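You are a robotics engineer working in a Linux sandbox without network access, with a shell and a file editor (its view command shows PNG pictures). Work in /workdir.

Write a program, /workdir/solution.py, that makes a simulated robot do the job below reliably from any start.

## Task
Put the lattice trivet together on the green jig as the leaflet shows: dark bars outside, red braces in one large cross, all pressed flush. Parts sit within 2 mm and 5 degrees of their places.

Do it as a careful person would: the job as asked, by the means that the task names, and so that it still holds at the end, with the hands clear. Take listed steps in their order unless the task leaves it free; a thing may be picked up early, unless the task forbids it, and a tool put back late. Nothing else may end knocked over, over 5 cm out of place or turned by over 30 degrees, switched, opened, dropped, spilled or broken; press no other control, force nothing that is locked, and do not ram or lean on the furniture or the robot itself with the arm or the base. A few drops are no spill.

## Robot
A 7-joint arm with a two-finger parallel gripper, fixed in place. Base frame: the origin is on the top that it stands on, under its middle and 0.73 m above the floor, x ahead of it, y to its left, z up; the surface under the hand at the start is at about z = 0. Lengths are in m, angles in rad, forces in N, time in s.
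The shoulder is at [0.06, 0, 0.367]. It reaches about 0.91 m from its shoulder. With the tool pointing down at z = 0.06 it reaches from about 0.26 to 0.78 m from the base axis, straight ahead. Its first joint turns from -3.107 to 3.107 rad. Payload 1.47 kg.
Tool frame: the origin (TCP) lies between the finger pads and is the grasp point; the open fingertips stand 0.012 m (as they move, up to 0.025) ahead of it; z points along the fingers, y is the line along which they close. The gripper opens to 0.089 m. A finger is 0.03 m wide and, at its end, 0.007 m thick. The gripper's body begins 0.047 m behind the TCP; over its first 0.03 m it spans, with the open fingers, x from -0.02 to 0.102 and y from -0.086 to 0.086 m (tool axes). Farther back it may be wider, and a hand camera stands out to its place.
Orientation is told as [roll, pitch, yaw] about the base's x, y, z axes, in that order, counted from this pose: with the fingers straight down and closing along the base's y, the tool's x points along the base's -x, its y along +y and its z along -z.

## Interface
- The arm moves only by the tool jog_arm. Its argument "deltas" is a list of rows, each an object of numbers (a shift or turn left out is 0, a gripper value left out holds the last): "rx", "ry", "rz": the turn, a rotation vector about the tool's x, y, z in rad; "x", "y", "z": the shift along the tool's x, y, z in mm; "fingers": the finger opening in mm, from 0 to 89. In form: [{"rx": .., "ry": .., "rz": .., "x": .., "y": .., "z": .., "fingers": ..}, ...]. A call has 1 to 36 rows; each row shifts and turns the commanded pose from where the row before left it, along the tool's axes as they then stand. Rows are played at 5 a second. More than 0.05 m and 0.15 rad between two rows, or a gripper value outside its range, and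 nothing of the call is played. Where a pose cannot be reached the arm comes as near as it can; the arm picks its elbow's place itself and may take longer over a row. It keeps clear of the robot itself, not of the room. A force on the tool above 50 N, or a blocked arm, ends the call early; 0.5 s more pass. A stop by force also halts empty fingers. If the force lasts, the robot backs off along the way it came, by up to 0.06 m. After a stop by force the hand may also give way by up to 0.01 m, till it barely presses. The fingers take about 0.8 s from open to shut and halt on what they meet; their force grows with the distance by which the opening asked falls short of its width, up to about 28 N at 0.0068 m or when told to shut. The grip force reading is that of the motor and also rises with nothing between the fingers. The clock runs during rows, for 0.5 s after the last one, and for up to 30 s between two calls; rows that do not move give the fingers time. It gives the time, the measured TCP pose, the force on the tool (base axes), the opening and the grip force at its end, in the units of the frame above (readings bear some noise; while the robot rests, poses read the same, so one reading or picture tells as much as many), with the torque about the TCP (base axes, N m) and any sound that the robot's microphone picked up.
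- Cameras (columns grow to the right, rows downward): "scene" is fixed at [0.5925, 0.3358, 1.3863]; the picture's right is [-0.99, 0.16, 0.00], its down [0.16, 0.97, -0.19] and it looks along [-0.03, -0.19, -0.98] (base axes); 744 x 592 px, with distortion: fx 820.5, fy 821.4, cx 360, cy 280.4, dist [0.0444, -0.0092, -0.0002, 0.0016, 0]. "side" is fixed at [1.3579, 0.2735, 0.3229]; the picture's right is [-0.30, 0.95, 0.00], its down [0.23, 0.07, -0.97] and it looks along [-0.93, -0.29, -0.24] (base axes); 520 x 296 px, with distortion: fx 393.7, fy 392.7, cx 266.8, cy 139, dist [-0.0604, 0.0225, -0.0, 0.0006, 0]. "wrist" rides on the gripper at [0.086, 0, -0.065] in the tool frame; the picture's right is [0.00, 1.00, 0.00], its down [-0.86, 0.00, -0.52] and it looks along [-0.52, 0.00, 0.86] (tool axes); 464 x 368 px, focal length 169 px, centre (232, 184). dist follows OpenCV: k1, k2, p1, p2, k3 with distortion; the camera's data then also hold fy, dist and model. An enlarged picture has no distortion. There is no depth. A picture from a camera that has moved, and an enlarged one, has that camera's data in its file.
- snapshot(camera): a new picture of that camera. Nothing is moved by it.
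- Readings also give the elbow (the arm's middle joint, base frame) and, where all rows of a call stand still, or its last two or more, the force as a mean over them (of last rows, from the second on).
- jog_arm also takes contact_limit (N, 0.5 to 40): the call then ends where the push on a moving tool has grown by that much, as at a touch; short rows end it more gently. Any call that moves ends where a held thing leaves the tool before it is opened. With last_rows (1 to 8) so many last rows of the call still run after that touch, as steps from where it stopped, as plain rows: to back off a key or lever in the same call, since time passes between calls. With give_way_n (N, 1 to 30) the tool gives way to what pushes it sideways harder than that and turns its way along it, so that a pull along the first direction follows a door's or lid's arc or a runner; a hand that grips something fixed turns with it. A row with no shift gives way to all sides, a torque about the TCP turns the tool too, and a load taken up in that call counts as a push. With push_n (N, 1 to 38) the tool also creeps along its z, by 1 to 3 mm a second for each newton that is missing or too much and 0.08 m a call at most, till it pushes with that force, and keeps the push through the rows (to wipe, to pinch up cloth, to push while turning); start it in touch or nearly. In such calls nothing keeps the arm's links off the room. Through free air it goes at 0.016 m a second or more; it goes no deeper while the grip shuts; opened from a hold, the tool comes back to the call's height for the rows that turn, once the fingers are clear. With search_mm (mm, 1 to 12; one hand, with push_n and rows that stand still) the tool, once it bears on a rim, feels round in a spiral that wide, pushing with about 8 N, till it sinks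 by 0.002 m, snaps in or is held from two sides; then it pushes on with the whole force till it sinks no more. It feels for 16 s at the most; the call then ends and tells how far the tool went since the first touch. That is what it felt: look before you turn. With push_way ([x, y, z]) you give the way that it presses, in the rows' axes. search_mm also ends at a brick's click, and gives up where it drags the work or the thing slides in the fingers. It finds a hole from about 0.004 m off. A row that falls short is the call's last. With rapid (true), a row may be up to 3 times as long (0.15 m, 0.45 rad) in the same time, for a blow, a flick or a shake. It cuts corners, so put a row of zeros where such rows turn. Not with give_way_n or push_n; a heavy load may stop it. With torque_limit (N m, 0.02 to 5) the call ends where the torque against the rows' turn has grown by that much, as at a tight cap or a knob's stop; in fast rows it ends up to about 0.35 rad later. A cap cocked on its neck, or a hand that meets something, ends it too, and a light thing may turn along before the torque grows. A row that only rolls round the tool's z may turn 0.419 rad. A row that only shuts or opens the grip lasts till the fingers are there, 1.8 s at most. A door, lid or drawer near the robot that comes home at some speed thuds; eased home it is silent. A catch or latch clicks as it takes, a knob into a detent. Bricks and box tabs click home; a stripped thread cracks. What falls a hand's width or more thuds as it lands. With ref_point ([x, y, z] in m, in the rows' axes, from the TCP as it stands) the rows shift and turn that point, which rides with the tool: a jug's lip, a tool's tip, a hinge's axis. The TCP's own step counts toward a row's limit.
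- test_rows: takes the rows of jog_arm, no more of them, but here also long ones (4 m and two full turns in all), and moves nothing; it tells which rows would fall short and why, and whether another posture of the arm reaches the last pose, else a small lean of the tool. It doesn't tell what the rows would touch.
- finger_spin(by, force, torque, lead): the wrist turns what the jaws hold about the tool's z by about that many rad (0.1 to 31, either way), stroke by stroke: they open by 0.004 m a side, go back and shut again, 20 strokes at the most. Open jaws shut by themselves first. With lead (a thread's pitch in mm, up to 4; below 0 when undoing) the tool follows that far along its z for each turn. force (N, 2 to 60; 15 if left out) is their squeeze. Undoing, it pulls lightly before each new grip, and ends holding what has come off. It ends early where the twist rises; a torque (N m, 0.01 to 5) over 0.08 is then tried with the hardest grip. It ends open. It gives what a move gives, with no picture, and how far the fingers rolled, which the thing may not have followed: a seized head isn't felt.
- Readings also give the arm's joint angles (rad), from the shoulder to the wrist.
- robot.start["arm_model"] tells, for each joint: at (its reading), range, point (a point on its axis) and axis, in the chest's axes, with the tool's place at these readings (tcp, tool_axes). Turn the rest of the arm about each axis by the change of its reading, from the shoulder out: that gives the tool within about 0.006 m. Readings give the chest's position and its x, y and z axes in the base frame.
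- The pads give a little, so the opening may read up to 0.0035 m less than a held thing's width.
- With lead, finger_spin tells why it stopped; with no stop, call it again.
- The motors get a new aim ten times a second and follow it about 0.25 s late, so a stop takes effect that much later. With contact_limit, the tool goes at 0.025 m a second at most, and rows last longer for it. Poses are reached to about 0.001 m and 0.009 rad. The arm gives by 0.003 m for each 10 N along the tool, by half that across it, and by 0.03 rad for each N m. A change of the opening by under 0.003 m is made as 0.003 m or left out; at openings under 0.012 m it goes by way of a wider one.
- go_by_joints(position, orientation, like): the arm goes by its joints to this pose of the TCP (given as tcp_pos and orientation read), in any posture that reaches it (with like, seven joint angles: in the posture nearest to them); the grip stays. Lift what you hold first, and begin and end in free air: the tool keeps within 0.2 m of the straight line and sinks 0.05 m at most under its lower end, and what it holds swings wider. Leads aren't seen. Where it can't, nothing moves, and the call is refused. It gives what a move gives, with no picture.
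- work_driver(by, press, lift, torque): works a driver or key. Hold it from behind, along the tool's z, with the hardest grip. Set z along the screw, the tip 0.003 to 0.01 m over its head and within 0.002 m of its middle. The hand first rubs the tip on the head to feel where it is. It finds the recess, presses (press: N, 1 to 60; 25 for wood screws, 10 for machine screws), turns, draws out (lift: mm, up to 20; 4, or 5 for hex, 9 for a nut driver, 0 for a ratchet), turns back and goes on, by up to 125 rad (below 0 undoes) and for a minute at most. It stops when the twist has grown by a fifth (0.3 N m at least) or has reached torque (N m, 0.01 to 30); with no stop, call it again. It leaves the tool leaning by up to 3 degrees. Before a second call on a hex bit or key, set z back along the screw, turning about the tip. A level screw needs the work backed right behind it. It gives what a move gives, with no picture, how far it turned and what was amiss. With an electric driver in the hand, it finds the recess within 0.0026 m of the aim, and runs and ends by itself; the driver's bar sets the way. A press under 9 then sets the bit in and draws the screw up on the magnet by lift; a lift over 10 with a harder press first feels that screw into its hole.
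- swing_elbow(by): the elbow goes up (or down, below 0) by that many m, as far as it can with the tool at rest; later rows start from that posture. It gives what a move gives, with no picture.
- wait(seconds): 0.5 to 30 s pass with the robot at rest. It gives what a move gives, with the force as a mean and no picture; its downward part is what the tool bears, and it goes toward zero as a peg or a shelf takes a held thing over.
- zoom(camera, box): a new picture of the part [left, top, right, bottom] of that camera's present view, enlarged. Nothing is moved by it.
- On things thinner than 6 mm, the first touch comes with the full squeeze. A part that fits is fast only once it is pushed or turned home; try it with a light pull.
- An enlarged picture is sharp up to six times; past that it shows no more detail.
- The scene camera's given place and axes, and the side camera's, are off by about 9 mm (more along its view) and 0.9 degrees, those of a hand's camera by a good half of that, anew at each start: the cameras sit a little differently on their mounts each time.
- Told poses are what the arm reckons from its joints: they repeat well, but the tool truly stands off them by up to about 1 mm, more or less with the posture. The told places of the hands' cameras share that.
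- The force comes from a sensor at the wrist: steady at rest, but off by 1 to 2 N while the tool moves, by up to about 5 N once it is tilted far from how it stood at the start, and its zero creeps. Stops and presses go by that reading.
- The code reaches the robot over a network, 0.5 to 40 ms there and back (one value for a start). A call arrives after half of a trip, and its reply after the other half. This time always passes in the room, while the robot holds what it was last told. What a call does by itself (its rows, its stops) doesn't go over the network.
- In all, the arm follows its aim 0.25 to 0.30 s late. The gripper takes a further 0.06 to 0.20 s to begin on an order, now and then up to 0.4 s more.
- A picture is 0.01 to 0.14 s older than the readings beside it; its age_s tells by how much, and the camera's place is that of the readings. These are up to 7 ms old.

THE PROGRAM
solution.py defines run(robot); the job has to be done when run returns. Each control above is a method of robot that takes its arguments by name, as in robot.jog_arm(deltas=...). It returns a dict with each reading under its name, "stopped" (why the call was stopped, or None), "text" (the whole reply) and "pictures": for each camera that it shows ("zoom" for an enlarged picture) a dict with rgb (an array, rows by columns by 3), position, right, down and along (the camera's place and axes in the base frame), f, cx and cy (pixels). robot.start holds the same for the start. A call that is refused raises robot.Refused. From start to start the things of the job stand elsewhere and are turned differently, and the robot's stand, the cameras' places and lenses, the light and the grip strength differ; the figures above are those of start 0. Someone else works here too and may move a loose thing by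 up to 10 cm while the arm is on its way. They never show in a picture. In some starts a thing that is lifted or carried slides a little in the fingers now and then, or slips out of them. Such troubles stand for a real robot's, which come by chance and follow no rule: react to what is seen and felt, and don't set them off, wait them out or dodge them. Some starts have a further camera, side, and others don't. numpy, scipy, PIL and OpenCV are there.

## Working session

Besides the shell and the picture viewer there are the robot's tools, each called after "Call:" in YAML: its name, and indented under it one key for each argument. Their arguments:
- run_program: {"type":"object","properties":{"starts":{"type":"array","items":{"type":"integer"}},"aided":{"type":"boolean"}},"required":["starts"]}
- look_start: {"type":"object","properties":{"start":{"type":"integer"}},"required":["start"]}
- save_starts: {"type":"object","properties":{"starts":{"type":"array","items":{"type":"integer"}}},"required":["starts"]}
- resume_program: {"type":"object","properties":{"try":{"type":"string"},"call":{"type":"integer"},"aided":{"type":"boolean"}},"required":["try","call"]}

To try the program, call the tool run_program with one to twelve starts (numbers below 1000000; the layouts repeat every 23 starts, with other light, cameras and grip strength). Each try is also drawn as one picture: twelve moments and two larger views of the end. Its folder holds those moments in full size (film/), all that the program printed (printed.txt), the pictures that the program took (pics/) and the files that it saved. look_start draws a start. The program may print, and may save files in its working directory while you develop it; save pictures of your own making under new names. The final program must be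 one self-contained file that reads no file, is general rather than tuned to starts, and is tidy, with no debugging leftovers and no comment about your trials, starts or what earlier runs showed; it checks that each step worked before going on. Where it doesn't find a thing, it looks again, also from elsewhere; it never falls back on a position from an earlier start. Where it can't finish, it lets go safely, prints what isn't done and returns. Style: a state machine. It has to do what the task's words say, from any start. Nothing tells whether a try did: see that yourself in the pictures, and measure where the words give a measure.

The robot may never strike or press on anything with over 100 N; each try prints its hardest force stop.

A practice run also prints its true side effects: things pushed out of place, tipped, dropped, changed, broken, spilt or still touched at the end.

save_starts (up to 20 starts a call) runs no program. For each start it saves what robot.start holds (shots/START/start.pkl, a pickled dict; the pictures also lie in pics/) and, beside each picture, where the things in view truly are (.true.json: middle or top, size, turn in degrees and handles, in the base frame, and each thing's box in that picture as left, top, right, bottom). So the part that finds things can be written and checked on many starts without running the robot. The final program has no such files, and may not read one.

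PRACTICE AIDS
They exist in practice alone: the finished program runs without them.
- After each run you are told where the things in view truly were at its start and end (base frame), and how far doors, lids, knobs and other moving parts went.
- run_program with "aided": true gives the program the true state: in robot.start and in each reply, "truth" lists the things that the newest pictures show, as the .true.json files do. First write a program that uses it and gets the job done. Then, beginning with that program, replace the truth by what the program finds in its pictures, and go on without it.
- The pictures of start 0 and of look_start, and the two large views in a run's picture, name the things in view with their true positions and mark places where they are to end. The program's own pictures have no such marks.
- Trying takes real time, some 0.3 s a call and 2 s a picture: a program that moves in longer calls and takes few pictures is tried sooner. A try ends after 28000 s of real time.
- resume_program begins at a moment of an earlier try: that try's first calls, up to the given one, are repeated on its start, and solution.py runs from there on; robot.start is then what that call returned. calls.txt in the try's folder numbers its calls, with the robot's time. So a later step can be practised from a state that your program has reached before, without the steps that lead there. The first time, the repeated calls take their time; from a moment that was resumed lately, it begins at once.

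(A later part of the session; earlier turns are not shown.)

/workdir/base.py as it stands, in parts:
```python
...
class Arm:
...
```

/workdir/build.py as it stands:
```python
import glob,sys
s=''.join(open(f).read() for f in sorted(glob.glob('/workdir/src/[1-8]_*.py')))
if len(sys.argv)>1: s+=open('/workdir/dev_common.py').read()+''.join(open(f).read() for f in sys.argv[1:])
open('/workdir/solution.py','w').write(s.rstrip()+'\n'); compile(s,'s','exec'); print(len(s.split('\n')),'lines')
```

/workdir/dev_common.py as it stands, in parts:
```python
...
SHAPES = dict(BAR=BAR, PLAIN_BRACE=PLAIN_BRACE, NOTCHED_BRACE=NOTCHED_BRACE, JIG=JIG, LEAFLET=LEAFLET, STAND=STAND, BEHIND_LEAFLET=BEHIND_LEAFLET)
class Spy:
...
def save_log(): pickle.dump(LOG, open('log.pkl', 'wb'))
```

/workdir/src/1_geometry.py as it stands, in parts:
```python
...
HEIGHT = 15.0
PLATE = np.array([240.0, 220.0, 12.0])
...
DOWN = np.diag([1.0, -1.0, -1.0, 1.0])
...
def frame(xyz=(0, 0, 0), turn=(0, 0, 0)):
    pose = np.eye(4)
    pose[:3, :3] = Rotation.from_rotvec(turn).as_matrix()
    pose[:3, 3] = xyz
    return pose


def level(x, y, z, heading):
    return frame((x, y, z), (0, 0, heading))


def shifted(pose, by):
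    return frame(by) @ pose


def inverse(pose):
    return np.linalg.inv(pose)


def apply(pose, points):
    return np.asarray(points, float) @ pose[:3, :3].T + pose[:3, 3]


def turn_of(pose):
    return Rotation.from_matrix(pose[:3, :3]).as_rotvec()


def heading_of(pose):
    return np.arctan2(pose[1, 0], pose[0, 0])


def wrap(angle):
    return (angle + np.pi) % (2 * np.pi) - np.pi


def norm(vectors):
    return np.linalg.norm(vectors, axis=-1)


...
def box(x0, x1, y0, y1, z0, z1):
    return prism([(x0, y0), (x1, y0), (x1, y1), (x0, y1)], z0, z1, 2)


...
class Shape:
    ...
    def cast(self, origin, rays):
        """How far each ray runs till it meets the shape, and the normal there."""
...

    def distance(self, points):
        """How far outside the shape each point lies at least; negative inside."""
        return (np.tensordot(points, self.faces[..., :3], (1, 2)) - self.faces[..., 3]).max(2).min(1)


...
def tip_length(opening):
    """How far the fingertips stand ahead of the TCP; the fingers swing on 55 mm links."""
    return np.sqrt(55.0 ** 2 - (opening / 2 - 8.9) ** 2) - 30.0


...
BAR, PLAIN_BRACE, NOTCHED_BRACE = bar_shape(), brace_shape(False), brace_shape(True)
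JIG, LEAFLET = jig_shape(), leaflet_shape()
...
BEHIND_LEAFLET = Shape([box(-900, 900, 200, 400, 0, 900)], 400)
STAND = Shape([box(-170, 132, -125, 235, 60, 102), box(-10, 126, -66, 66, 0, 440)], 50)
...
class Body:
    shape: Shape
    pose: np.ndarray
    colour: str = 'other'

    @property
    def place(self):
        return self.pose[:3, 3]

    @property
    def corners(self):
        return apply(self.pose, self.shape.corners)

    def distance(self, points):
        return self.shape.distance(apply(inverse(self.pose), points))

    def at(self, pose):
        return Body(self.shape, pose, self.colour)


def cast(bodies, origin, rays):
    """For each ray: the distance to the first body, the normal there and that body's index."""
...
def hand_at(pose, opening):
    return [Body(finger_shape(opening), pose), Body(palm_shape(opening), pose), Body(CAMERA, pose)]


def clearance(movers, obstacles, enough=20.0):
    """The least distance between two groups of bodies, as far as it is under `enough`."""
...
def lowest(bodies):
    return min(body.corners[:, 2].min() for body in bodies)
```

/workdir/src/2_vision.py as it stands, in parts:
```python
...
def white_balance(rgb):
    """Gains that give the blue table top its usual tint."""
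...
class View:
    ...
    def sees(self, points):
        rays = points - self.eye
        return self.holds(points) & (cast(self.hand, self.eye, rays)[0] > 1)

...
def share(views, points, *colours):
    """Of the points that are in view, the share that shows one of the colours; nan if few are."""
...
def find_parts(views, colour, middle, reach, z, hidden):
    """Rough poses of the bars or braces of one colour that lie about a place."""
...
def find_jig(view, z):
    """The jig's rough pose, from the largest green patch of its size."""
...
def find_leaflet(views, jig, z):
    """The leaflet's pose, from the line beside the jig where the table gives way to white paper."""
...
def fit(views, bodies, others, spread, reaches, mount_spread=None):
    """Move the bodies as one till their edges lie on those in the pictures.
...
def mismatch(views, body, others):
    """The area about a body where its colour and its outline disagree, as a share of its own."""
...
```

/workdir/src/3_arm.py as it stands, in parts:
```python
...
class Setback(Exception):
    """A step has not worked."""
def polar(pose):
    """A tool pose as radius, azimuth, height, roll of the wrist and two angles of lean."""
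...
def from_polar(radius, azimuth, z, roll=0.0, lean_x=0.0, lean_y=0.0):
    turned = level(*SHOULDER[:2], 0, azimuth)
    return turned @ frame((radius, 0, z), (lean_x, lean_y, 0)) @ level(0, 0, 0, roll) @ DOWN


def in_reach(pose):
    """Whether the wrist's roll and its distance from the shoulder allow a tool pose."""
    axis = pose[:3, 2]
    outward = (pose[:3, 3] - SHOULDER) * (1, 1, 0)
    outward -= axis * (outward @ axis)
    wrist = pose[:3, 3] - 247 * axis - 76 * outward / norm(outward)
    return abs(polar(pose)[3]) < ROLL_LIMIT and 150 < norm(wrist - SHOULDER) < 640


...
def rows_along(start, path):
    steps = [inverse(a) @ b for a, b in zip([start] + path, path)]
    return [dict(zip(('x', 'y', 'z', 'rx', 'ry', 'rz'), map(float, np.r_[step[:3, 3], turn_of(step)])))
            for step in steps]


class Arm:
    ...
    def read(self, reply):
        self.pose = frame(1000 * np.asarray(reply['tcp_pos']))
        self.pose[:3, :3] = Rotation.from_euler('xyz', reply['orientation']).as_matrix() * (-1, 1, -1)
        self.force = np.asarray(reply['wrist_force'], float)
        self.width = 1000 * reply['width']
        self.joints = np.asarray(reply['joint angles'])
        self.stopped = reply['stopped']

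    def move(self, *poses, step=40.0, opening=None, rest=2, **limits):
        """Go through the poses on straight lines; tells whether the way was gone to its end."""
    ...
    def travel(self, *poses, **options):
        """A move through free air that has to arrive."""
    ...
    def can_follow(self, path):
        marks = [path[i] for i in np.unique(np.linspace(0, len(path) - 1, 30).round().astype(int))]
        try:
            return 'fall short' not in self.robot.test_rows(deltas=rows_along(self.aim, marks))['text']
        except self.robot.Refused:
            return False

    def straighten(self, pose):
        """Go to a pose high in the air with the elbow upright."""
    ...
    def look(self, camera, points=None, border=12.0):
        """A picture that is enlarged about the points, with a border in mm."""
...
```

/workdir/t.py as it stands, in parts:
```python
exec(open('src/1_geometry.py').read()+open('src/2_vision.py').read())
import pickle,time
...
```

```bash
cd /workdir; python3 - <<'E'
s=open('src/1_geometry.py').read()
s=s.replace("""    colour: str = 'other'

""","""    colour: str = 'other'
    known: bool = False

""",1).replace("return Body(self.shape, pose, self.colour)","return Body(self.shape, pose, self.colour, self.known)")
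s=s.replace("""    def distance(self, points):
        return self.shape.distance(apply""","""    @property
    def flat(self):
        \"\"\"The level frame at its middle.\"\"\"
        return level(*self.place, heading_of(self.pose))

    def distance(self, points):
        return self.shape.distance(apply""")
open('src/1_geometry.py','w').write(s)
s=open('src/2_vision.py').read().rstrip()+'''


def lying_spread(pose, shift, turn):
    """A spread for `fit` that lets a part slide and turn on what it lies on."""
    upright = np.abs(pose[2, :3])
    return np.r_[shift * (1 - upright) + 0.5 * upright, 0.003 * (1 - upright) + turn * upright]


def identify(views, rough, others, ground):
    """Tell a part's shape and which side is up. Gives the fitted part, or None if it is unclear."""
    kinds = [(BAR, k) for k in range(4)]
    if rough.colour == 'red':
        kinds = [(PLAIN_BRACE, 0), (PLAIN_BRACE, 1)] + [(NOTCHED_BRACE, k) for k in range(4)]
    rated = []
    for shape, quarters in kinds:
        pose = rough.flat @ frame(turn=(quarters * np.pi / 2, 0, 0))
        pose[2, 3] = ground + shape.size[2 - quarters % 2] / 2
        part = Body(shape, pose, rough.colour, True)
        support = fit(views, [part], others, lying_spread(pose, 8, 0.1), (8, 5, 3, 1.5, 1, 0.8))
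        rated.append((mismatch(views, part, others) + 0.15 * (1 - support), part))
    (best, part), (second, _) = sorted(rated, key=lambda entry: entry[0])[:2]
    print('    id', part.colour, part.place.round(1), [round(r[0], 3) for r in rated])  # DEV
    return part if best < 0.17 and second - best > 0.012 else None


'''
open('src/2_vision.py','w').write(s)
E
cat > src/4_bench.py <<'E'
# ---------------------------------------------------------------- what is on the bench

COLOURS = ('dark', 'light', 'red')
TRAVEL_OPENING = 24.0
HIGH = 350.0


def square(middle, reach, z=0.0):
    return np.array([(middle[0] + x, middle[1] + y, z) for x in (-reach, reach) for y in (-reach, reach)])


def stretch(body, start, end):
    """The corners of a body's box between two places along it."""
    _, width, height = body.shape.size / 2
    return apply(body.pose, box(start, end, -width, width, -height, height).reshape(-1, 3))


def sweep(stops, step):
    """Poses a row apart on a way that runs through polar stops."""
    path = []
    for a, b in zip(stops, stops[1:]):
        change = b - a
        length = norm(change[:3] * (1, max(a[0], b[0]), 1))
        count = int(np.ceil(max(length / step, (abs(change[1] + change[3]) + norm(change[4:])) / 0.13) - 1e-6))
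        path += [from_polar(*(a + change * (i + 1) / count)) for i in range(count)]
    return path


class Bench:
    """Finds the jig, the leaflet and the parts, and moves the hand among them."""

    def __init__(self, arm):
        self.arm = arm
        self.jig = None
        self.furniture = [Body(STAND, np.eye(4))]
        self.loose, self.placed = [], []
        self.scene_views = []
        self.parkings = 0

    @property
    def ground(self):
        return self.jig.place[2] - PLATE[2]

    def solids(self, without=None):
        return [body for body in [self.jig] + self.placed + self.loose if body is not without]

    def obstacles(self, without=None):
        return self.solids(without) + self.furniture

    def over_jig(self, z, roll=0.0, back=0.0):
        radius, azimuth = polar(self.jig.pose @ DOWN)[:2]
        return from_polar(radius, azimuth, z, roll) @ frame((-back, 0, 0))

    def route(self, goal, held=None):
        """A free way to a pose, as low as the things on the bench allow; `held` is in the tool frame."""
        opening = max(round(self.arm.width), TRAVEL_OPENING)

        def movers(pose):
            return hand_at(pose, opening) + ([held.at(pose @ held.pose)] if held else [])

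        def is_free(pose):
            return in_reach(pose) and clearance(movers(pose), self.furniture) > 5

        if not is_free(goal):
            return None
        floor = self.ground + PLATE[2] + HEIGHT + (9 if held else 13)
        start, end, hub = polar(self.arm.aim), polar(goal), polar(self.over_jig(0))
        for height in (0, 120, 190, 270, HIGH):
            a, b = start.copy(), end.copy()
            a[2] = max(height, a[2] + max(0, floor - lowest(movers(self.arm.aim))))
            b[2] = max(height, b[2] + max(0, floor - lowest(movers(goal))))
            over = [np.r_[hub[:2], max(a[2], b[2]), roll, 0, 0] for roll in (a[3], b[3])]
            for stops in ([], [np.r_[b[:3], a[3], b[4:]]], [np.r_[a[:3], b[3], a[4:]]], over):
                stops = [a, *stops, b]
                across = sweep(stops, 30 if held else 40)
                if all(is_free(pose) and lowest(movers(pose)) > floor - 3 for pose in across):
                    up, down = sweep([start, a], 20), sweep([b, end], 20)
                    path = up + up[-1:] + across + across[-1:] * bool(down) + down + [goal]
                    if self.arm.can_follow(path):
                        return path
        return None

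    def go(self, goal, held=None):
        path = self.route(goal, held)
        if path is None:
            raise Setback('there is no free way')
        self.arm.travel(*path, step=45.0)

    def find_jig_from_afar(self):
        arm = self.arm
        radius, azimuth, _, roll, _, _ = polar(arm.pose)
        arm.travel(from_polar(radius, azimuth, HIGH, roll))
        for swing in (0.0, 0.5, -0.5, 1.0):
            if swing:
                arm.straighten(from_polar(330, azimuth + swing, HIGH))
            self.scene_views = [arm.look('scene')]
            pose = find_jig(self.scene_views[0], PLATE[2])
            if pose is not None:
                self.jig = Body(JIG, pose, 'green')
                return
        raise Setback('the jig is not in sight')

    def measure_jig(self):
        """Feel the jig's height, then fit its pose and the hand camera's mount to views from all round."""
        arm = self.arm
        arm.straighten(self.over_jig(HIGH, back=40))
        arm.travel(self.over_jig(200, back=40), opening=TRAVEL_OPENING)
        view = arm.look('wrist')
        view.gains = arm.gains['wrist'] = white_balance(view.raw)
        pose = find_jig(view, self.jig.place[2])
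        if pose is None:
            raise Setback('the hand camera does not see the jig')
        self.jig.pose = pose
        arm.travel(self.over_jig(PLATE[2] + tip_length(0) + 18), opening=0.0)
        if arm.move(shifted(arm.aim, (0, 0, -33)), step=1.0, rest=0, contact_limit=4):
            raise Setback('the jig was not felt')
        self.jig.pose[2, 3] = arm.pose[2, 3] - tip_length(0)
        views = []
        for roll, z in ((0.0, 150), (1.5, 120), (-1.5, 120)):
            arm.travel(shifted(arm.aim, (0, 0, 20)), self.over_jig(z, roll, back=20), opening=TRAVEL_OPENING)
            views += [arm.look('wrist', square(apply(self.jig.pose, (x, y, 0)), 40, self.jig.place[2]))
                      for x in (-80, 80) for y in (-70, 70)]
        support = fit(views, [self.jig], [], (10, 10, 0.1, 0.001, 0.001, 0.05), (10, 6, 3, 2, 1.2, 0.8, 0.8),
                      (5, 5, 5, 0.015, 0.015, 0.015))
        print('    jig', support, self.jig.place, turn_of(self.jig.pose), (views[0].mount - arm.told_mount)[:3, 3], turn_of(inverse(arm.told_mount) @ views[0].mount))  # DEV
        if support < 0.4:
            raise Setback('the jig does not match its pictures')
        arm.mount = views[0].mount

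    def align_scene_camera(self):
        """Correct the fixed camera by the jig, and find the leaflet in its pictures."""
        arm = self.arm
        radius, azimuth = polar(self.over_jig(0))[:2]
        arm.travel(self.over_jig(HIGH))
        for swing in (0.7, -0.7):
            arm.travel(*sweep([polar(arm.aim), np.array([300, azimuth + swing, HIGH, 0, 0, 0])], 40), step=45.0)
            self.scene_views.append(arm.look('scene'))
        poses = [pose for pose in (find_jig(view, self.jig.place[2]) for view in self.scene_views) if pose is not None]
        seen = self.jig.at(poses[-1])
        if abs(wrap(heading_of(seen.pose) - heading_of(self.jig.pose))) > np.pi / 2:
            seen.pose = seen.pose @ level(0, 0, 0, np.pi)
        s = fit(self.scene_views, [seen], [], (8, 8, 12, 0.008, 0.008, 0.03), (8, 5, 3, 2, 2))
        print('    scene', s, seen.place - self.jig.place, turn_of(inverse(seen.pose) @ self.jig.pose))  # DEV
        arm.scene_error = self.jig.pose @ inverse(seen.pose) @ arm.scene_error
        for view in self.scene_views:
            view.carrier = arm.scene_error
        leaflet = find_leaflet(self.scene_views, self.jig, self.ground)
        if leaflet is None:
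            raise Setback('the leaflet is not in sight')
        self.furniture += [leaflet, Body(BEHIND_LEAFLET, leaflet.pose)]

    def note_parts(self, views, middle, reach):
        """Forget the parts that the views show to be gone and add those that are new."""
        def is_gone(part):
            half = 0.4 * part.shape.size[0]
            spots = [(x, y, 0) for x in np.linspace(-half, half, 9) for y in range(-10, 11, 4)]
            return share(views, apply(part.flat, spots), 'table', 'green') > 0.85

        def is_same(part, pose):
            along, across, _ = np.abs(apply(inverse(part.flat), pose[:3, 3]))
            return along < 0.3 * part.shape.size[0] and across < 11

        self.loose = [part for part in self.loose if not is_gone(part)]
        for colour in COLOURS:
            for pose in find_parts(views, colour, middle, reach, self.ground + HEIGHT / 2, self.furniture[:2] + [self.jig]):
                if not any(part.colour == colour and is_same(part, pose) for part in self.loose):
                    self.loose.append(Body(PLAIN_BRACE if colour == 'red' else BAR, pose, colour))

    def survey(self):
        """Move the arm aside, each time to another place, and look over the bench with the fixed camera."""
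        radius, azimuth = polar(self.over_jig(0))[:2]
        leaflet_side = np.sign(wrap(polar(self.furniture[1].pose @ DOWN)[1] - azimuth))
        swing = (-0.9, 0.7, -0.4, 0.3)[self.parkings % 4] * leaflet_side
        self.parkings += 1
        self.go(from_polar(300, azimuth + swing, HIGH))
        self.scene_views = [self.arm.look('scene', square(self.jig.place + (x, y, 0), 250))
                            for x in (-250, 250) for y in (-250, 250)]
        self.note_parts(self.scene_views, self.jig.place, 560)

    def side_view(self, part, tried):
        """The way to a pose from which the hand camera sees a part's side."""
        arm, options = self.arm, []
        now, azimuth = polar(arm.aim), polar(part.flat @ DOWN)[1]
        tangent = np.array([np.sin(azimuth), -np.cos(azimuth), 0])
        for eighths, side, along, lean in product(range(8), (-100, 100, -70, 70), (0, -45, 45), (0, 0.3, 0.6)):
            eye = apply(part.flat, (along, side, 150))
            pose = frame(turn=lean * tangent) @ level(0, 0, 0, heading_of(part.pose) + eighths * np.pi / 4) @ DOWN
            pose[:3, 3] = eye - pose[:3, :3] @ arm.mount[:3, 3]
            if in_reach(pose):
                radius, _, _, roll, _, _ = polar(pose)
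                cost = (15 * abs(roll - now[3]) + 10 * abs(roll) + 25 * bool(eighths % 4) + 0.3 * abs(along) - abs(side)
                        + 100 * lean + max(0, 270 - radius) + sum(max(0, 150 - norm(eye - old)) for old in tried))
                options.append((cost, pose))
        points = apply(part.pose, part.shape.points[::3])
        for most_hidden in (0.1, 0.5):
            for _, pose in sorted(options, key=lambda option: option[0]):
                lens = arm.lens('wrist', pose)
                hidden = cast(self.solids(part) + self.furniture[:2], lens.eye, points - lens.eye)[0] < 1
                if lens.sees(points).all() and hidden.mean() < most_hidden:
                    path = self.route(pose)
                    if path:
                        return path
        raise Setback('a part cannot be seen from the side')

    def close_ups(self, part):
        half = part.shape.size[0] / 2
        ends = [(-half, 0), (0, half)] if part.shape is BAR else [(-half, half)]
        return [self.arm.look('wrist', stretch(part, *end), 16) for end in ends]

    def inspect(self, part):
        """Look at a part from the side. Gives it with its true shape and pose, or None."""
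        tried = []
        while len(tried) < 3:
            self.arm.travel(*self.side_view(part, tried), step=45.0, opening=TRAVEL_OPENING)
            views = self.close_ups(part) + [self.arm.look('wrist', square(part.place, 100))]
            tried.append(views[0].eye)
            self.note_parts(views, part.place, 170)
            if part not in self.loose:
                return None
            for other in self.loose:
                if other is not part and not other.known and clearance([part], [other], 60) < 60:
                    self.refit(views, other, 8)
            found = identify(views, part, self.solids(part), self.ground)
            if found:
                self.loose[self.loose.index(part)] = found
                return found
        self.loose.remove(part)
        return None

    def refit(self, views, part, reach):
        """Bring a loose part's pose up to date, if the views show it near where it was."""
        moved, others = part.at(part.pose), self.solids(part)
        reaches = [r for r in (8, 5, 3, 1.5, 1, 0.8) if r <= reach]
        support = fit(views, [moved], others, lying_spread(part.pose, reach, 0.01 * reach), reaches)
        wrong = mismatch(views, moved, others)
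        print('    refit', part.colour, round(support, 2), round(wrong, 3), moved.place - part.place)  # DEV
        if support < 0.35 or wrong > 0.2:
            return False
        part.pose = moved.pose
        return True


E
cat > dev_a.py <<'E'
def run(robot):
    t0=time.time(); robot=Spy(robot); arm=Arm(robot); b=Bench(arm)
    try:
        b.find_jig_from_afar(); b.measure_jig(); b.align_scene_camera(); b.survey()
        print('parts',[(p.colour) for p in b.loose],time.time()-t0)
        if len(b.loose)<14: b.survey()
        print('parts',len(b.loose))
        for k in range(20):
            todo=[p for p in b.loose if not p.known]
            if not todo: break
            p=min(todo,key=lambda p:norm(p.place-arm.pose[:3,3]))
            try:
                q=b.inspect(p)
                print('INSPECT',p.colour,p.place,q and (q.place-p.place),time.time()-t0)
            except Setback as e:
                print('SETBACK',e,p.colour,p.place); p.known=True
    except Exception: traceback.print_exc(file=__import__('sys').stdout)
    save_log()
    nm={id(v):k for k,v in SHAPES.items()}
    pickle.dump([(nm[id(p.shape)],p.pose,p.colour) for p in b.obstacles()],open('world.pkl','wb'))
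    print('lf',(inverse(b.jig.pose)@b.furniture[1].pose)[:3,3])
    for p in sorted(b.loose,key=lambda p:p.colour): print(p.colour,nm[id(p.shape)],round(p.pose[2,2]),'r,az,z,hd',polar(p.flat@DOWN)[:4].round(2))
    print('time',time.time()-t0,'cpu',time.process_time(),'calls',robot.n,'pics',robot.pics,'t',robot.t)
E
python3 build.py dev_a.py
```

```text
1023 lines
```

Call:
run_program:
  starts: [0]

```text
start 0: the program ran to its end; ended at 91 s after 87 calls; force stops 0; side effects: none; picture: runs/009_start0/film.png
truly, at the start (base frame, m): 
truly, at the end (base frame, m): 
[ 720.589 -111.408    8.682] [-0.2   -1.21   0.363] 66.73183751106262
   #66 jog n7  [756.6 -48.8  91.7] F [-0.1, -0.1, -0.3] w 23.9 q357 [-0.459, 0.476, 1.698] t 73.0  
    id dark [763.5 -40.3   8. ] [np.float64(0.106), np.float64(0.205), np.float64(0.188), np.float64(0.291)]
INSPECT dark [763.466 -39.384   7.378] [ 0.08  -0.935  0.616] 71.01834321022034
   #71 jog n7  [754.8 100.5  92. ] F [0.0, -0.1, -0.3] w 23.9 q357 [-0.375, 0.389, 1.518] t 76.4  
    refit red 0.95 0.02 [ 0.681 -0.995  0.023]
    id dark [758.2 110.9   7.8] [np.float64(0.081), np.float64(0.302), np.float64(0.167), np.float64(0.19)]
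INSPECT dark [757.475 112.18    7.824] [ 0.696 -1.274 -0.019] 75.00488376617432
   #76 jog n13  [552.3 283.7  92.1] F [0.1, -0.3, -0.3] w 23.9 q357 [-0.173, 0.178, 0.668] t 81.1  
    id red [614.7 166.9   8.1] [np.float64(0.013), np.float64(0.219), np.float64(0.075), np.float64(0.266), np.float64(0.055), np.float64(0.237)]
INSPECT red [612.733 166.979   7.847] [ 1.938 -0.059  0.209] 78.82660293579102
   #80 jog n12  [590.9 277.9  92.2] F [0.1, -0.2, -0.3] w 23.9 q357 [-0.379, 0.394, 1.609] t 85.1  
    id light [594.3 288.9   9.3] [np.float64(0.027), np.float64(0.211), np.float64(0.139), np.float64(0.103)]
INSPECT light [591.551 289.597   7.824] [ 2.729 -0.711  1.485] 83.46759557723999
   #85 jog n17  [ 690.7 -201.5   92.6] F [-0.2, -0.1, -0.4] w 23.9 q357 [-0.33, 0.34, 0.461] t 90.5  
    id red [ 824.2 -211.6    8. ] [np.float64(0.112), np.float64(0.27), np.float64(0.16), np.float64(0.288), np.float64(0.161), np.float64(0.328)]
INSPECT red [ 825.528 -212.871    7.824] [-1.341  1.3    0.129] 87.63477158546448
lf [-48.083 253.378 -12.   ]
dark BAR 1 r,az,z,hd [704.7   -0.06   7.99   2.81]
dark BAR -1 r,az,z,hd [279.19   0.24   7.68   1.53]
dark BAR 1 r,az,z,hd [156.14   0.67   7.82   1.02]
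dark BAR 1 r,az,z,hd [706.92   0.16   7.81  -0.11]
light BAR 1 r,az,z,hd [669.92  -0.17   9.04   0.25]
light BAR 1 r,az,z,hd [172.4    0.17   8.15   1.41]
light BAR -1 r,az,z,hd [226.76   0.32   8.46   1.32]
light BAR 1 r,az,z,hd [607.38   0.5    9.31  -0.3 ]
red PLAIN_BRACE 1 r,az,z,hd [792.93  -0.27   7.95   2.47]
red NOTCHED_BRACE -1 r,az,z,hd [278.22  -0.86   7.82   1.2 ]
red PLAIN_BRACE 1 r,az,z,hd [665.86  -0.28   7.87   2.  ]
red PLAIN_BRACE 1 r,az,z,hd [508.18  -0.34   7.93   1.28]
red NOTCHED_BRACE 1 r,az,z,hd [348.54  -0.43   8.11   2.91]
red PLAIN_BRACE 1 r,az,z,hd [579.24   0.29   8.06   2.59]
time 87.64116525650024 cpu 18.843616895 calls 87 pics 50 t 90.5
```

```bash
cd /workdir; sed 's/np.float64//g' runs/009_start0/printed.txt | cut -c1-190 | head -90
```

```text
   #1 jog n5  [ 505.1 -172.3  350.3] F [-0.1, -0.1, -0.3] w 88.8 q357 [-0.298, 0.003, 2.768] t 1.6  
   #3 go_ n0  [467.2  29.2 349.8] F [0.2, 0.1, -0.2] w 88.8 q357 [-0.056, -0.012, 0.01] t 5.7  
   #4 jog n6  [467.5  28.6 200. ] F [0.0, 0.2, -0.2] w 23.7 q357 [-0.056, -0.003, 0.003] t 7.5  
   #6 jog n6  [499.8  -2.1  54.5] F [0.0, 0.1, -0.2] w 0.0 q357 [-0.023, 0.021, -0.014] t 9.4  
   #7 jog n33 {'contact_limit': 4} [499.9  -2.4  36.6] F [0.1, -0.1, 0.0] w 0.0 q357 [-0.021, 0.023, -0.016] t 14.0 stopped in row 20: the force on the tool changed by as much as was asked; 
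   #8 jog n6  [479.7  -2.3 149.6] F [0.0, 0.1, -0.1] w 23.9 q357 [-0.035, 0.002, -0.002] t 15.8  
   #13 jog n14  [498.5 -21.6 120.4] F [0.0, 0.2, 0.0] w 23.9 q357 [0.122, -0.08, -1.484] t 19.3  
   #18 jog n25  [498.6  17.3 120.2] F [-0.2, 0.0, -0.3] w 23.9 q357 [-0.286, 0.185, 1.407] t 25.1  
    jig 0.9137455691217015 [500.096   2.15   12.324] [ 0.     0.    -3.135] [ 1.664 -3.808 -0.648] [-0.001 -0.006  0.001]
   #23 jog n13  [499.9   2.2 350.1] F [0.1, 0.0, -0.3] w 23.9 q357 [-0.274, -0.031, 0.03] t 29.1  
   #24 jog n11  [287.4 193.9 350.4] F [0.2, 0.0, -0.2] w 23.9 q357 [0.049, 0.028, -0.024] t 31.8  
   #26 jog n13  [ 290.3 -193.3  350.2] F [0.0, 0.1, -0.4] w 23.9 q357 [-0.473, -0.307, 0.295] t 35.1  
    scene 0.9978070175438597 [  7.178  24.393 -17.571] [ 0.041 -0.001  0.024]
   #29 jog n16  [244.4 235.3 350.2] F [-0.2, -0.2, -0.2] w 23.9 q357 [0.127, 0.082, -0.079] t 39.5  
parts ['dark', 'dark', 'dark', 'dark', 'light', 'light', 'light', 'light', 'red', 'red', 'red', 'red', 'red', 'red'] 35.18113708496094
parts 14
SETBACK a part cannot be seen from the side dark [182.684  96.58    7.824]
   #35 jog n12  [286.6  66.5  92.7] F [-0.1, -0.1, -0.2] w 23.9 q357 [-0.035, -0.035, 0.232] t 44.5  
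    refit dark 0.53 0.084 [-0.783  3.079 -0.162]
    refit light 0.46 0.146 [-0.897  1.909  0.329]
    id light [274.9  72.3   8.5] [(0.169), (0.096), (0.01), (0.189)]
INSPECT light [275.514  70.021   7.824] [-0.605  2.324  0.637] 41.27557706832886
   #40 jog n5  [343.7  68.   92.4] F [-0.3, 0.0, -0.1] w 23.9 q357 [-0.073, 0.038, 0.012] t 48.3  
    id dark [331.1  66.8   7.7] [(0.173), (0.158), (0.013), (0.232)]
INSPECT dark [330.86   68.342   7.662] [ 0.23  -1.591  0.015] 45.54024410247803
SETBACK a part cannot be seen from the side light [229.805  29.804   8.153]
   #45 jog n10  [365.9 -15.9  92.2] F [-0.1, 0.2, -0.3] w 23.9 q357 [-0.246, 0.117, 0.518] t 52.8  
    id red [ 376.7 -145.4    8.1] [(0.085), (0.262), (0.011), (0.307), (0.123), (0.199)]
INSPECT red [ 377.153 -146.875    7.824] [-0.411  1.425  0.283] 49.97964072227478
   #49 jog n10  [ 244.3 -224.7   91.3] F [-0.2, -0.1, -0.4] w 23.9 q357 [-0.613, 0.173, 0.218] t 56.3  
    id red [ 242.3 -210.2    7.8] [(0.08), (0.256), (0.144), (0.229), (0.021), (0.287)]
INSPECT red [ 243.935 -213.843    7.824] [-1.681  3.636 -0.004] 53.579421281814575
   #53 jog n27  [ 548.3 -180.8   93.9] F [-0.1, -0.1, -0.4] w 23.9 q357 [-0.295, 0.298, 0.058] t 63.2  
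    id red [ 538.8 -170.3    7.9] [(0.015), (0.209), (0.083), (0.257), (0.065), (0.251)]
INSPECT red [ 540.379 -171.803    7.824] [-1.604  1.456  0.108] 59.109614610672
   #57 jog n10  [ 585.5 -115.7   92.7] F [-0.1, 0.0, -0.3] w 23.9 q357 [-0.438, 0.435, 0.922] t 66.6  
    refit light 0.73 0.001 [-0.842  0.385  0.858]
    id red [ 699.3 -186.2    7.9] [(0.121), (0.299), (0.182), (0.321), (0.171), (0.358)]
INSPECT red [ 699.861 -188.205    7.824] [-0.561  2.014  0.047] 62.42219042778015
   #61 jog n7  [ 718.7 -123.1   92.8] F [-0.2, -0.2, -0.5] w 23.9 q357 [-0.401, 0.421, 1.101] t 69.6  
    refit dark 0.77 0.084 [-0.93   0.845 -0.447]
    id light [ 720.4 -112.6    9. ] [(0.033), (0.213), (0.152), (0.099)]
INSPECT light [ 720.589 -111.408    8.682] [-0.2   -1.21   0.363] 66.73183751106262
   #66 jog n7  [756.6 -48.8  91.7] F [-0.1, -0.1, -0.3] w 23.9 q357 [-0.459, 0.476, 1.698] t 73.0  
    id dark [763.5 -40.3   8. ] [(0.106), (0.205), (0.188), (0.291)]
INSPECT dark [763.466 -39.384   7.378] [ 0.08  -0.935  0.616] 71.01834321022034
   #71 jog n7  [754.8 100.5  92. ] F [0.0, -0.1, -0.3] w 23.9 q357 [-0.375, 0.389, 1.518] t 76.4  
    refit red 0.95 0.02 [ 0.681 -0.995  0.023]
    id dark [758.2 110.9   7.8] [(0.081), (0.302), (0.167), (0.19)]
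INSPECT dark [757.475 112.18    7.824] [ 0.696 -1.274 -0.019] 75.00488376617432
   #76 jog n13  [552.3 283.7  92.1] F [0.1, -0.3, -0.3] w 23.9 q357 [-0.173, 0.178, 0.668] t 81.1  
    id red [614.7 166.9   8.1] [(0.013), (0.219), (0.075), (0.266), (0.055), (0.237)]
INSPECT red [612.733 166.979   7.847] [ 1.938 -0.059  0.209] 78.82660293579102
   #80 jog n12  [590.9 277.9  92.2] F [0.1, -0.2, -0.3] w 23.9 q357 [-0.379, 0.394, 1.609] t 85.1  
    id light [594.3 288.9   9.3] [(0.027), (0.211), (0.139), (0.103)]
INSPECT light [591.551 289.597   7.824] [ 2.729 -0.711  1.485] 83.46759557723999
   #85 jog n17  [ 690.7 -201.5   92.6] F [-0.2, -0.1, -0.4] w 23.9 q357 [-0.33, 0.34, 0.461] t 90.5  
    id red [ 824.2 -211.6    8. ] [(0.112), (0.27), (0.16), (0.288), (0.161), (0.328)]
INSPECT red [ 825.528 -212.871    7.824] [-1.341  1.3    0.129] 87.63477158546448
lf [-48.083 253.378 -12.   ]
dark BAR 1 r,az,z,hd [704.7   -0.06   7.99   2.81]
dark BAR -1 r,az,z,hd [279.19   0.24   7.68   1.53]
dark BAR 1 r,az,z,hd [156.14   0.67   7.82   1.02]
dark BAR 1 r,az,z,hd [706.92   0.16   7.81  -0.11]
light BAR 1 r,az,z,hd [669.92  -0.17   9.04   0.25]
light BAR 1 r,az,z,hd [172.4    0.17   8.15   1.41]
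light BAR -1 r,az,z,hd [226.76   0.32   8.46   1.32]
light BAR 1 r,az,z,hd [607.38   0.5    9.31  -0.3 ]
red PLAIN_BRACE 1 r,az,z,hd [792.93  -0.27   7.95   2.47]
red NOTCHED_BRACE -1 r,az,z,hd [278.22  -0.86   7.82   1.2 ]
red PLAIN_BRACE 1 r,az,z,hd [665.86  -0.28   7.87   2.  ]
red PLAIN_BRACE 1 r,az,z,hd [508.18  -0.34   7.93   1.28]
red NOTCHED_BRACE 1 r,az,z,hd [348.54  -0.43   8.11   2.91]
red PLAIN_BRACE 1 r,az,z,hd [579.24   0.29   8.06   2.59]
time 87.64116525650024 cpu 18.843616895 calls 87 pics 50 t 90.5
```

View /workdir/runs/009_start0/film.png

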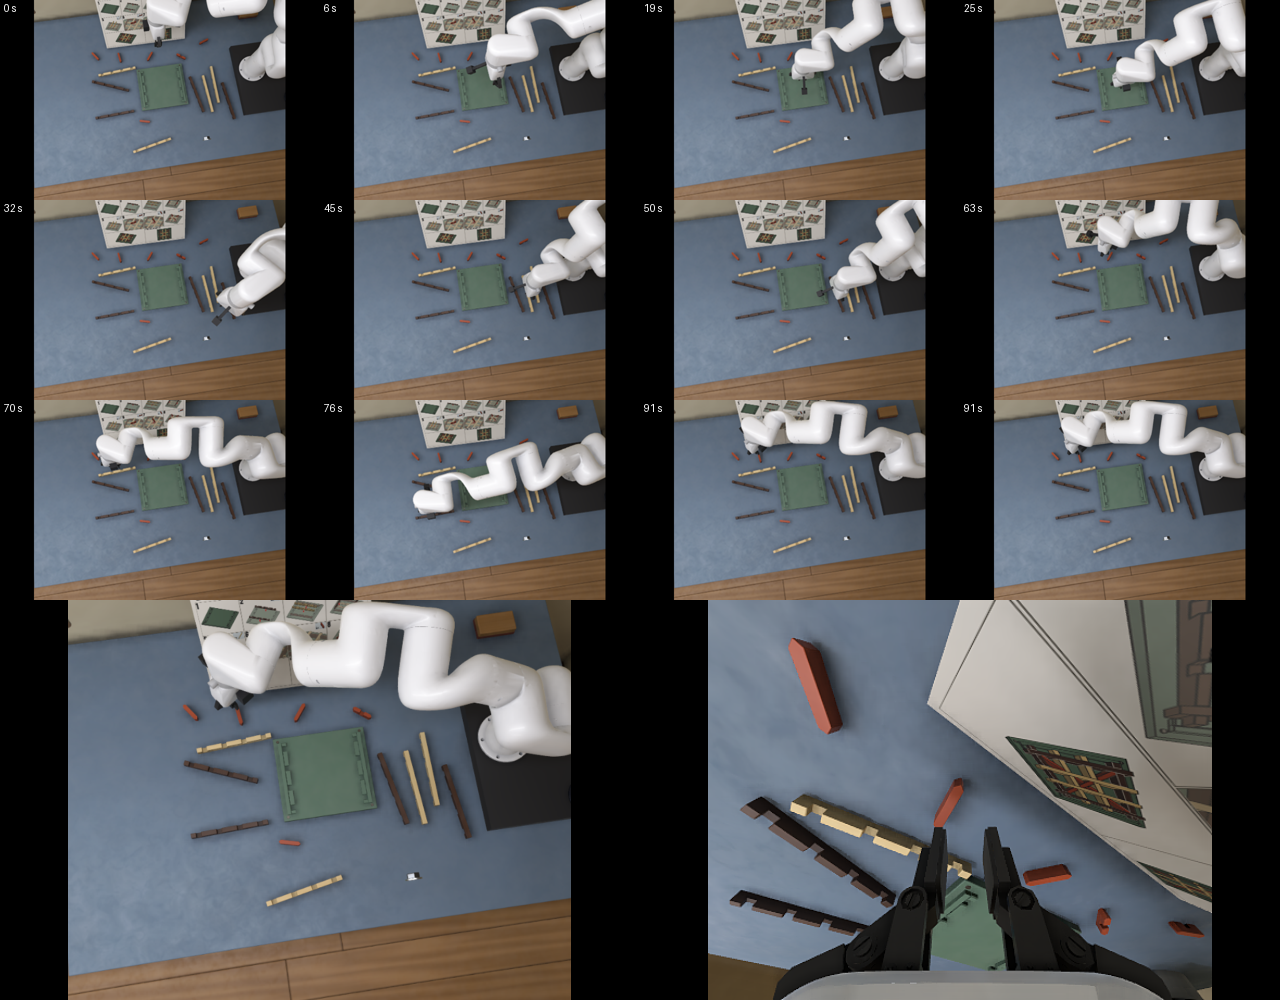

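```bash
cd /workdir; cat > dev_b.py <<'E'
def run(robot):
    robot=Spy(robot,False); arm=Arm(robot)
    r,az,_,roll,_,_=polar(arm.pose); arm.travel(from_polar(r,az,350,roll)); arm.straighten(from_polar(330,0,350)); arm.travel(from_polar(330,0,100),opening=24.)
    def test(x,y,hd,lean):
        pose=frame((x,y,7),(0,lean,0))@level(0,0,0,hd)@DOWN@frame((0,0,-25))
        up=shifted(pose,(0,0,40))
        t=robot.test_rows(deltas=rows_along(arm.aim,[up,pose]))['text']
        return t
    print(test(180,100,np.pi/2,0)); print(test(180,100,np.pi/2,0.2)); print(test(180,0,np.pi/2,0.35)); print(test(160,0,0,0.5))
    for hd in (np.pi/2,-np.pi/2,0):
        for y in (-100,0,100,190):
            out=[]
            for lean in (0,0.15,0.3,0.45,0.6,0.8):
                lo,hi=130,290
                while hi-lo>6:
                    m=(lo+hi)/2
                    if 'fall short' in test(m,y,hd,lean): lo=m
                    else: hi=m
                out.append(hi)
            print('hd',round(hd,2),'y',y,out)
E
python3 build.py dev_b.py
```

```text
1020 lines
```

Call:
run_program:
  starts: [0]

```text
start 0: the program ran to its end; ended at 19 s after 367 calls; force stops 0; side effects: none; picture: runs/010_start0/film.png
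truly, at the start (base frame, m): 
truly, at the end (base frame, m): 
would fall short: row 1, 2 (row 1: the arm would meet the robot's body; short by 0.046 m and 0.297 rad; no clear posture reaches the last pose from here; it does with the tool turned by [0.0, 0.524, 0.0] rad about the base axes)
would fall short: row 2 (row 2: joint 4 at its end (1 is at the shoulder); short by 0.028 m and 0.0 rad; no clear posture reaches the last pose from here; it does with the tool turned by [0.0, 0.262, 0.0] rad about the base axes)
every row is in reach
every row is in reach
hd 1.57 y -100 [205.0, 195.0, 180.0, 170.0, 155.0, 150.0]
hd 1.57 y 0 [215.0, 220.0, 185.0, 175.0, 160.0, 150.0]
hd 1.57 y 100 [205.0, 200.0, 180.0, 170.0, 155.0, 150.0]
hd 1.57 y 190 [205.0, 195.0, 180.0, 170.0, 155.0, 150.0]
hd -1.57 y -100 [205.0, 195.0, 180.0, 170.0, 155.0, 150.0]
hd -1.57 y 0 [220.0, 220.0, 185.0, 175.0, 160.0, 150.0]
hd -1.57 y 100 [205.0, 195.0, 180.0, 170.0, 155.0, 150.0]
hd -1.57 y 190 [205.0, 195.0, 180.0, 170.0, 155.0, 150.0]
hd 0 y -100 [170.0, 175.0, 150.0, 145.0, 145.0, 140.0]
hd 0 y 0 [220.0, 220.0, 180.0, 150.0, 140.0, 140.0]
hd 0 y 100 [205.0, 195.0, 150.0, 145.0, 145.0, 140.0]
hd 0 y 190 [165.0, 150.0, 150.0, 145.0, 145.0, 140.0]
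```

```bash
cd /workdir; cat runs/010_start0/printed.txt
```

```text
would fall short: row 1, 2 (row 1: the arm would meet the robot's body; short by 0.046 m and 0.297 rad; no clear posture reaches the last pose from here; it does with the tool turned by [0.0, 0.524, 0.0] rad about the base axes)
would fall short: row 2 (row 2: joint 4 at its end (1 is at the shoulder); short by 0.028 m and 0.0 rad; no clear posture reaches the last pose from here; it does with the tool turned by [0.0, 0.262, 0.0] rad about the base axes)
every row is in reach
every row is in reach
hd 1.57 y -100 [205.0, 195.0, 180.0, 170.0, 155.0, 150.0]
hd 1.57 y 0 [215.0, 220.0, 185.0, 175.0, 160.0, 150.0]
hd 1.57 y 100 [205.0, 200.0, 180.0, 170.0, 155.0, 150.0]
hd 1.57 y 190 [205.0, 195.0, 180.0, 170.0, 155.0, 150.0]
hd -1.57 y -100 [205.0, 195.0, 180.0, 170.0, 155.0, 150.0]
hd -1.57 y 0 [220.0, 220.0, 185.0, 175.0, 160.0, 150.0]
hd -1.57 y 100 [205.0, 195.0, 180.0, 170.0, 155.0, 150.0]
hd -1.57 y 190 [205.0, 195.0, 180.0, 170.0, 155.0, 150.0]
hd 0 y -100 [170.0, 175.0, 150.0, 145.0, 145.0, 140.0]
hd 0 y 0 [220.0, 220.0, 180.0, 150.0, 140.0, 140.0]
hd 0 y 100 [205.0, 195.0, 150.0, 145.0, 145.0, 140.0]
hd 0 y 190 [165.0, 150.0, 150.0, 145.0, 145.0, 140.0]
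```

```bash
cd /workdir; sed -i 's/and 150 < norm(wrist - SHOULDER) < 640/and 124 < norm(wrist - SHOULDER) < 640/' src/3_arm.py
sed -i 's/(0, -45, 45), (0, 0.3, 0.6)):/(0, -45, 45), (0, 0.3, 0.6, -0.4)):/; s/+ 100 \* lean + max/+ 100 * abs(lean) + max/' src/4_bench.py
sed -i 's/\[round(r\[0\], 3) for r in rated\]/np.array([r[0] for r in rated])/' src/2_vision.py
python3 - <<'E'
s=open('/workdir/dev_a.py').read()
s=s[:s.index("    print('lf'")]+"""    print('lf',(inverse(b.jig.pose)@b.furniture[1].pose)[:3,3], 'jig', b.jig.place)
    print(' '.join(p.colour[0]+('P' if p.shape is PLAIN_BRACE else '')+{1:'^',-1:'v',0:'?'}[round(p.pose[2,2])] for p in sorted(b.loose,key=lambda p:p.colour)))
    print('time',time.time()-t0,'cpu',time.process_time(),'calls',robot.n,'pics',robot.pics,'t',robot.t)
    print('\\n'*3+'.'*1800)
"""
open('/workdir/dev_a.py','w').write(s.replace("+'.'*1800","").replace("robot=Spy(robot)","robot=Spy(robot,False)"))
E
python3 build.py dev_a.py
```

```text
1024 lines
```

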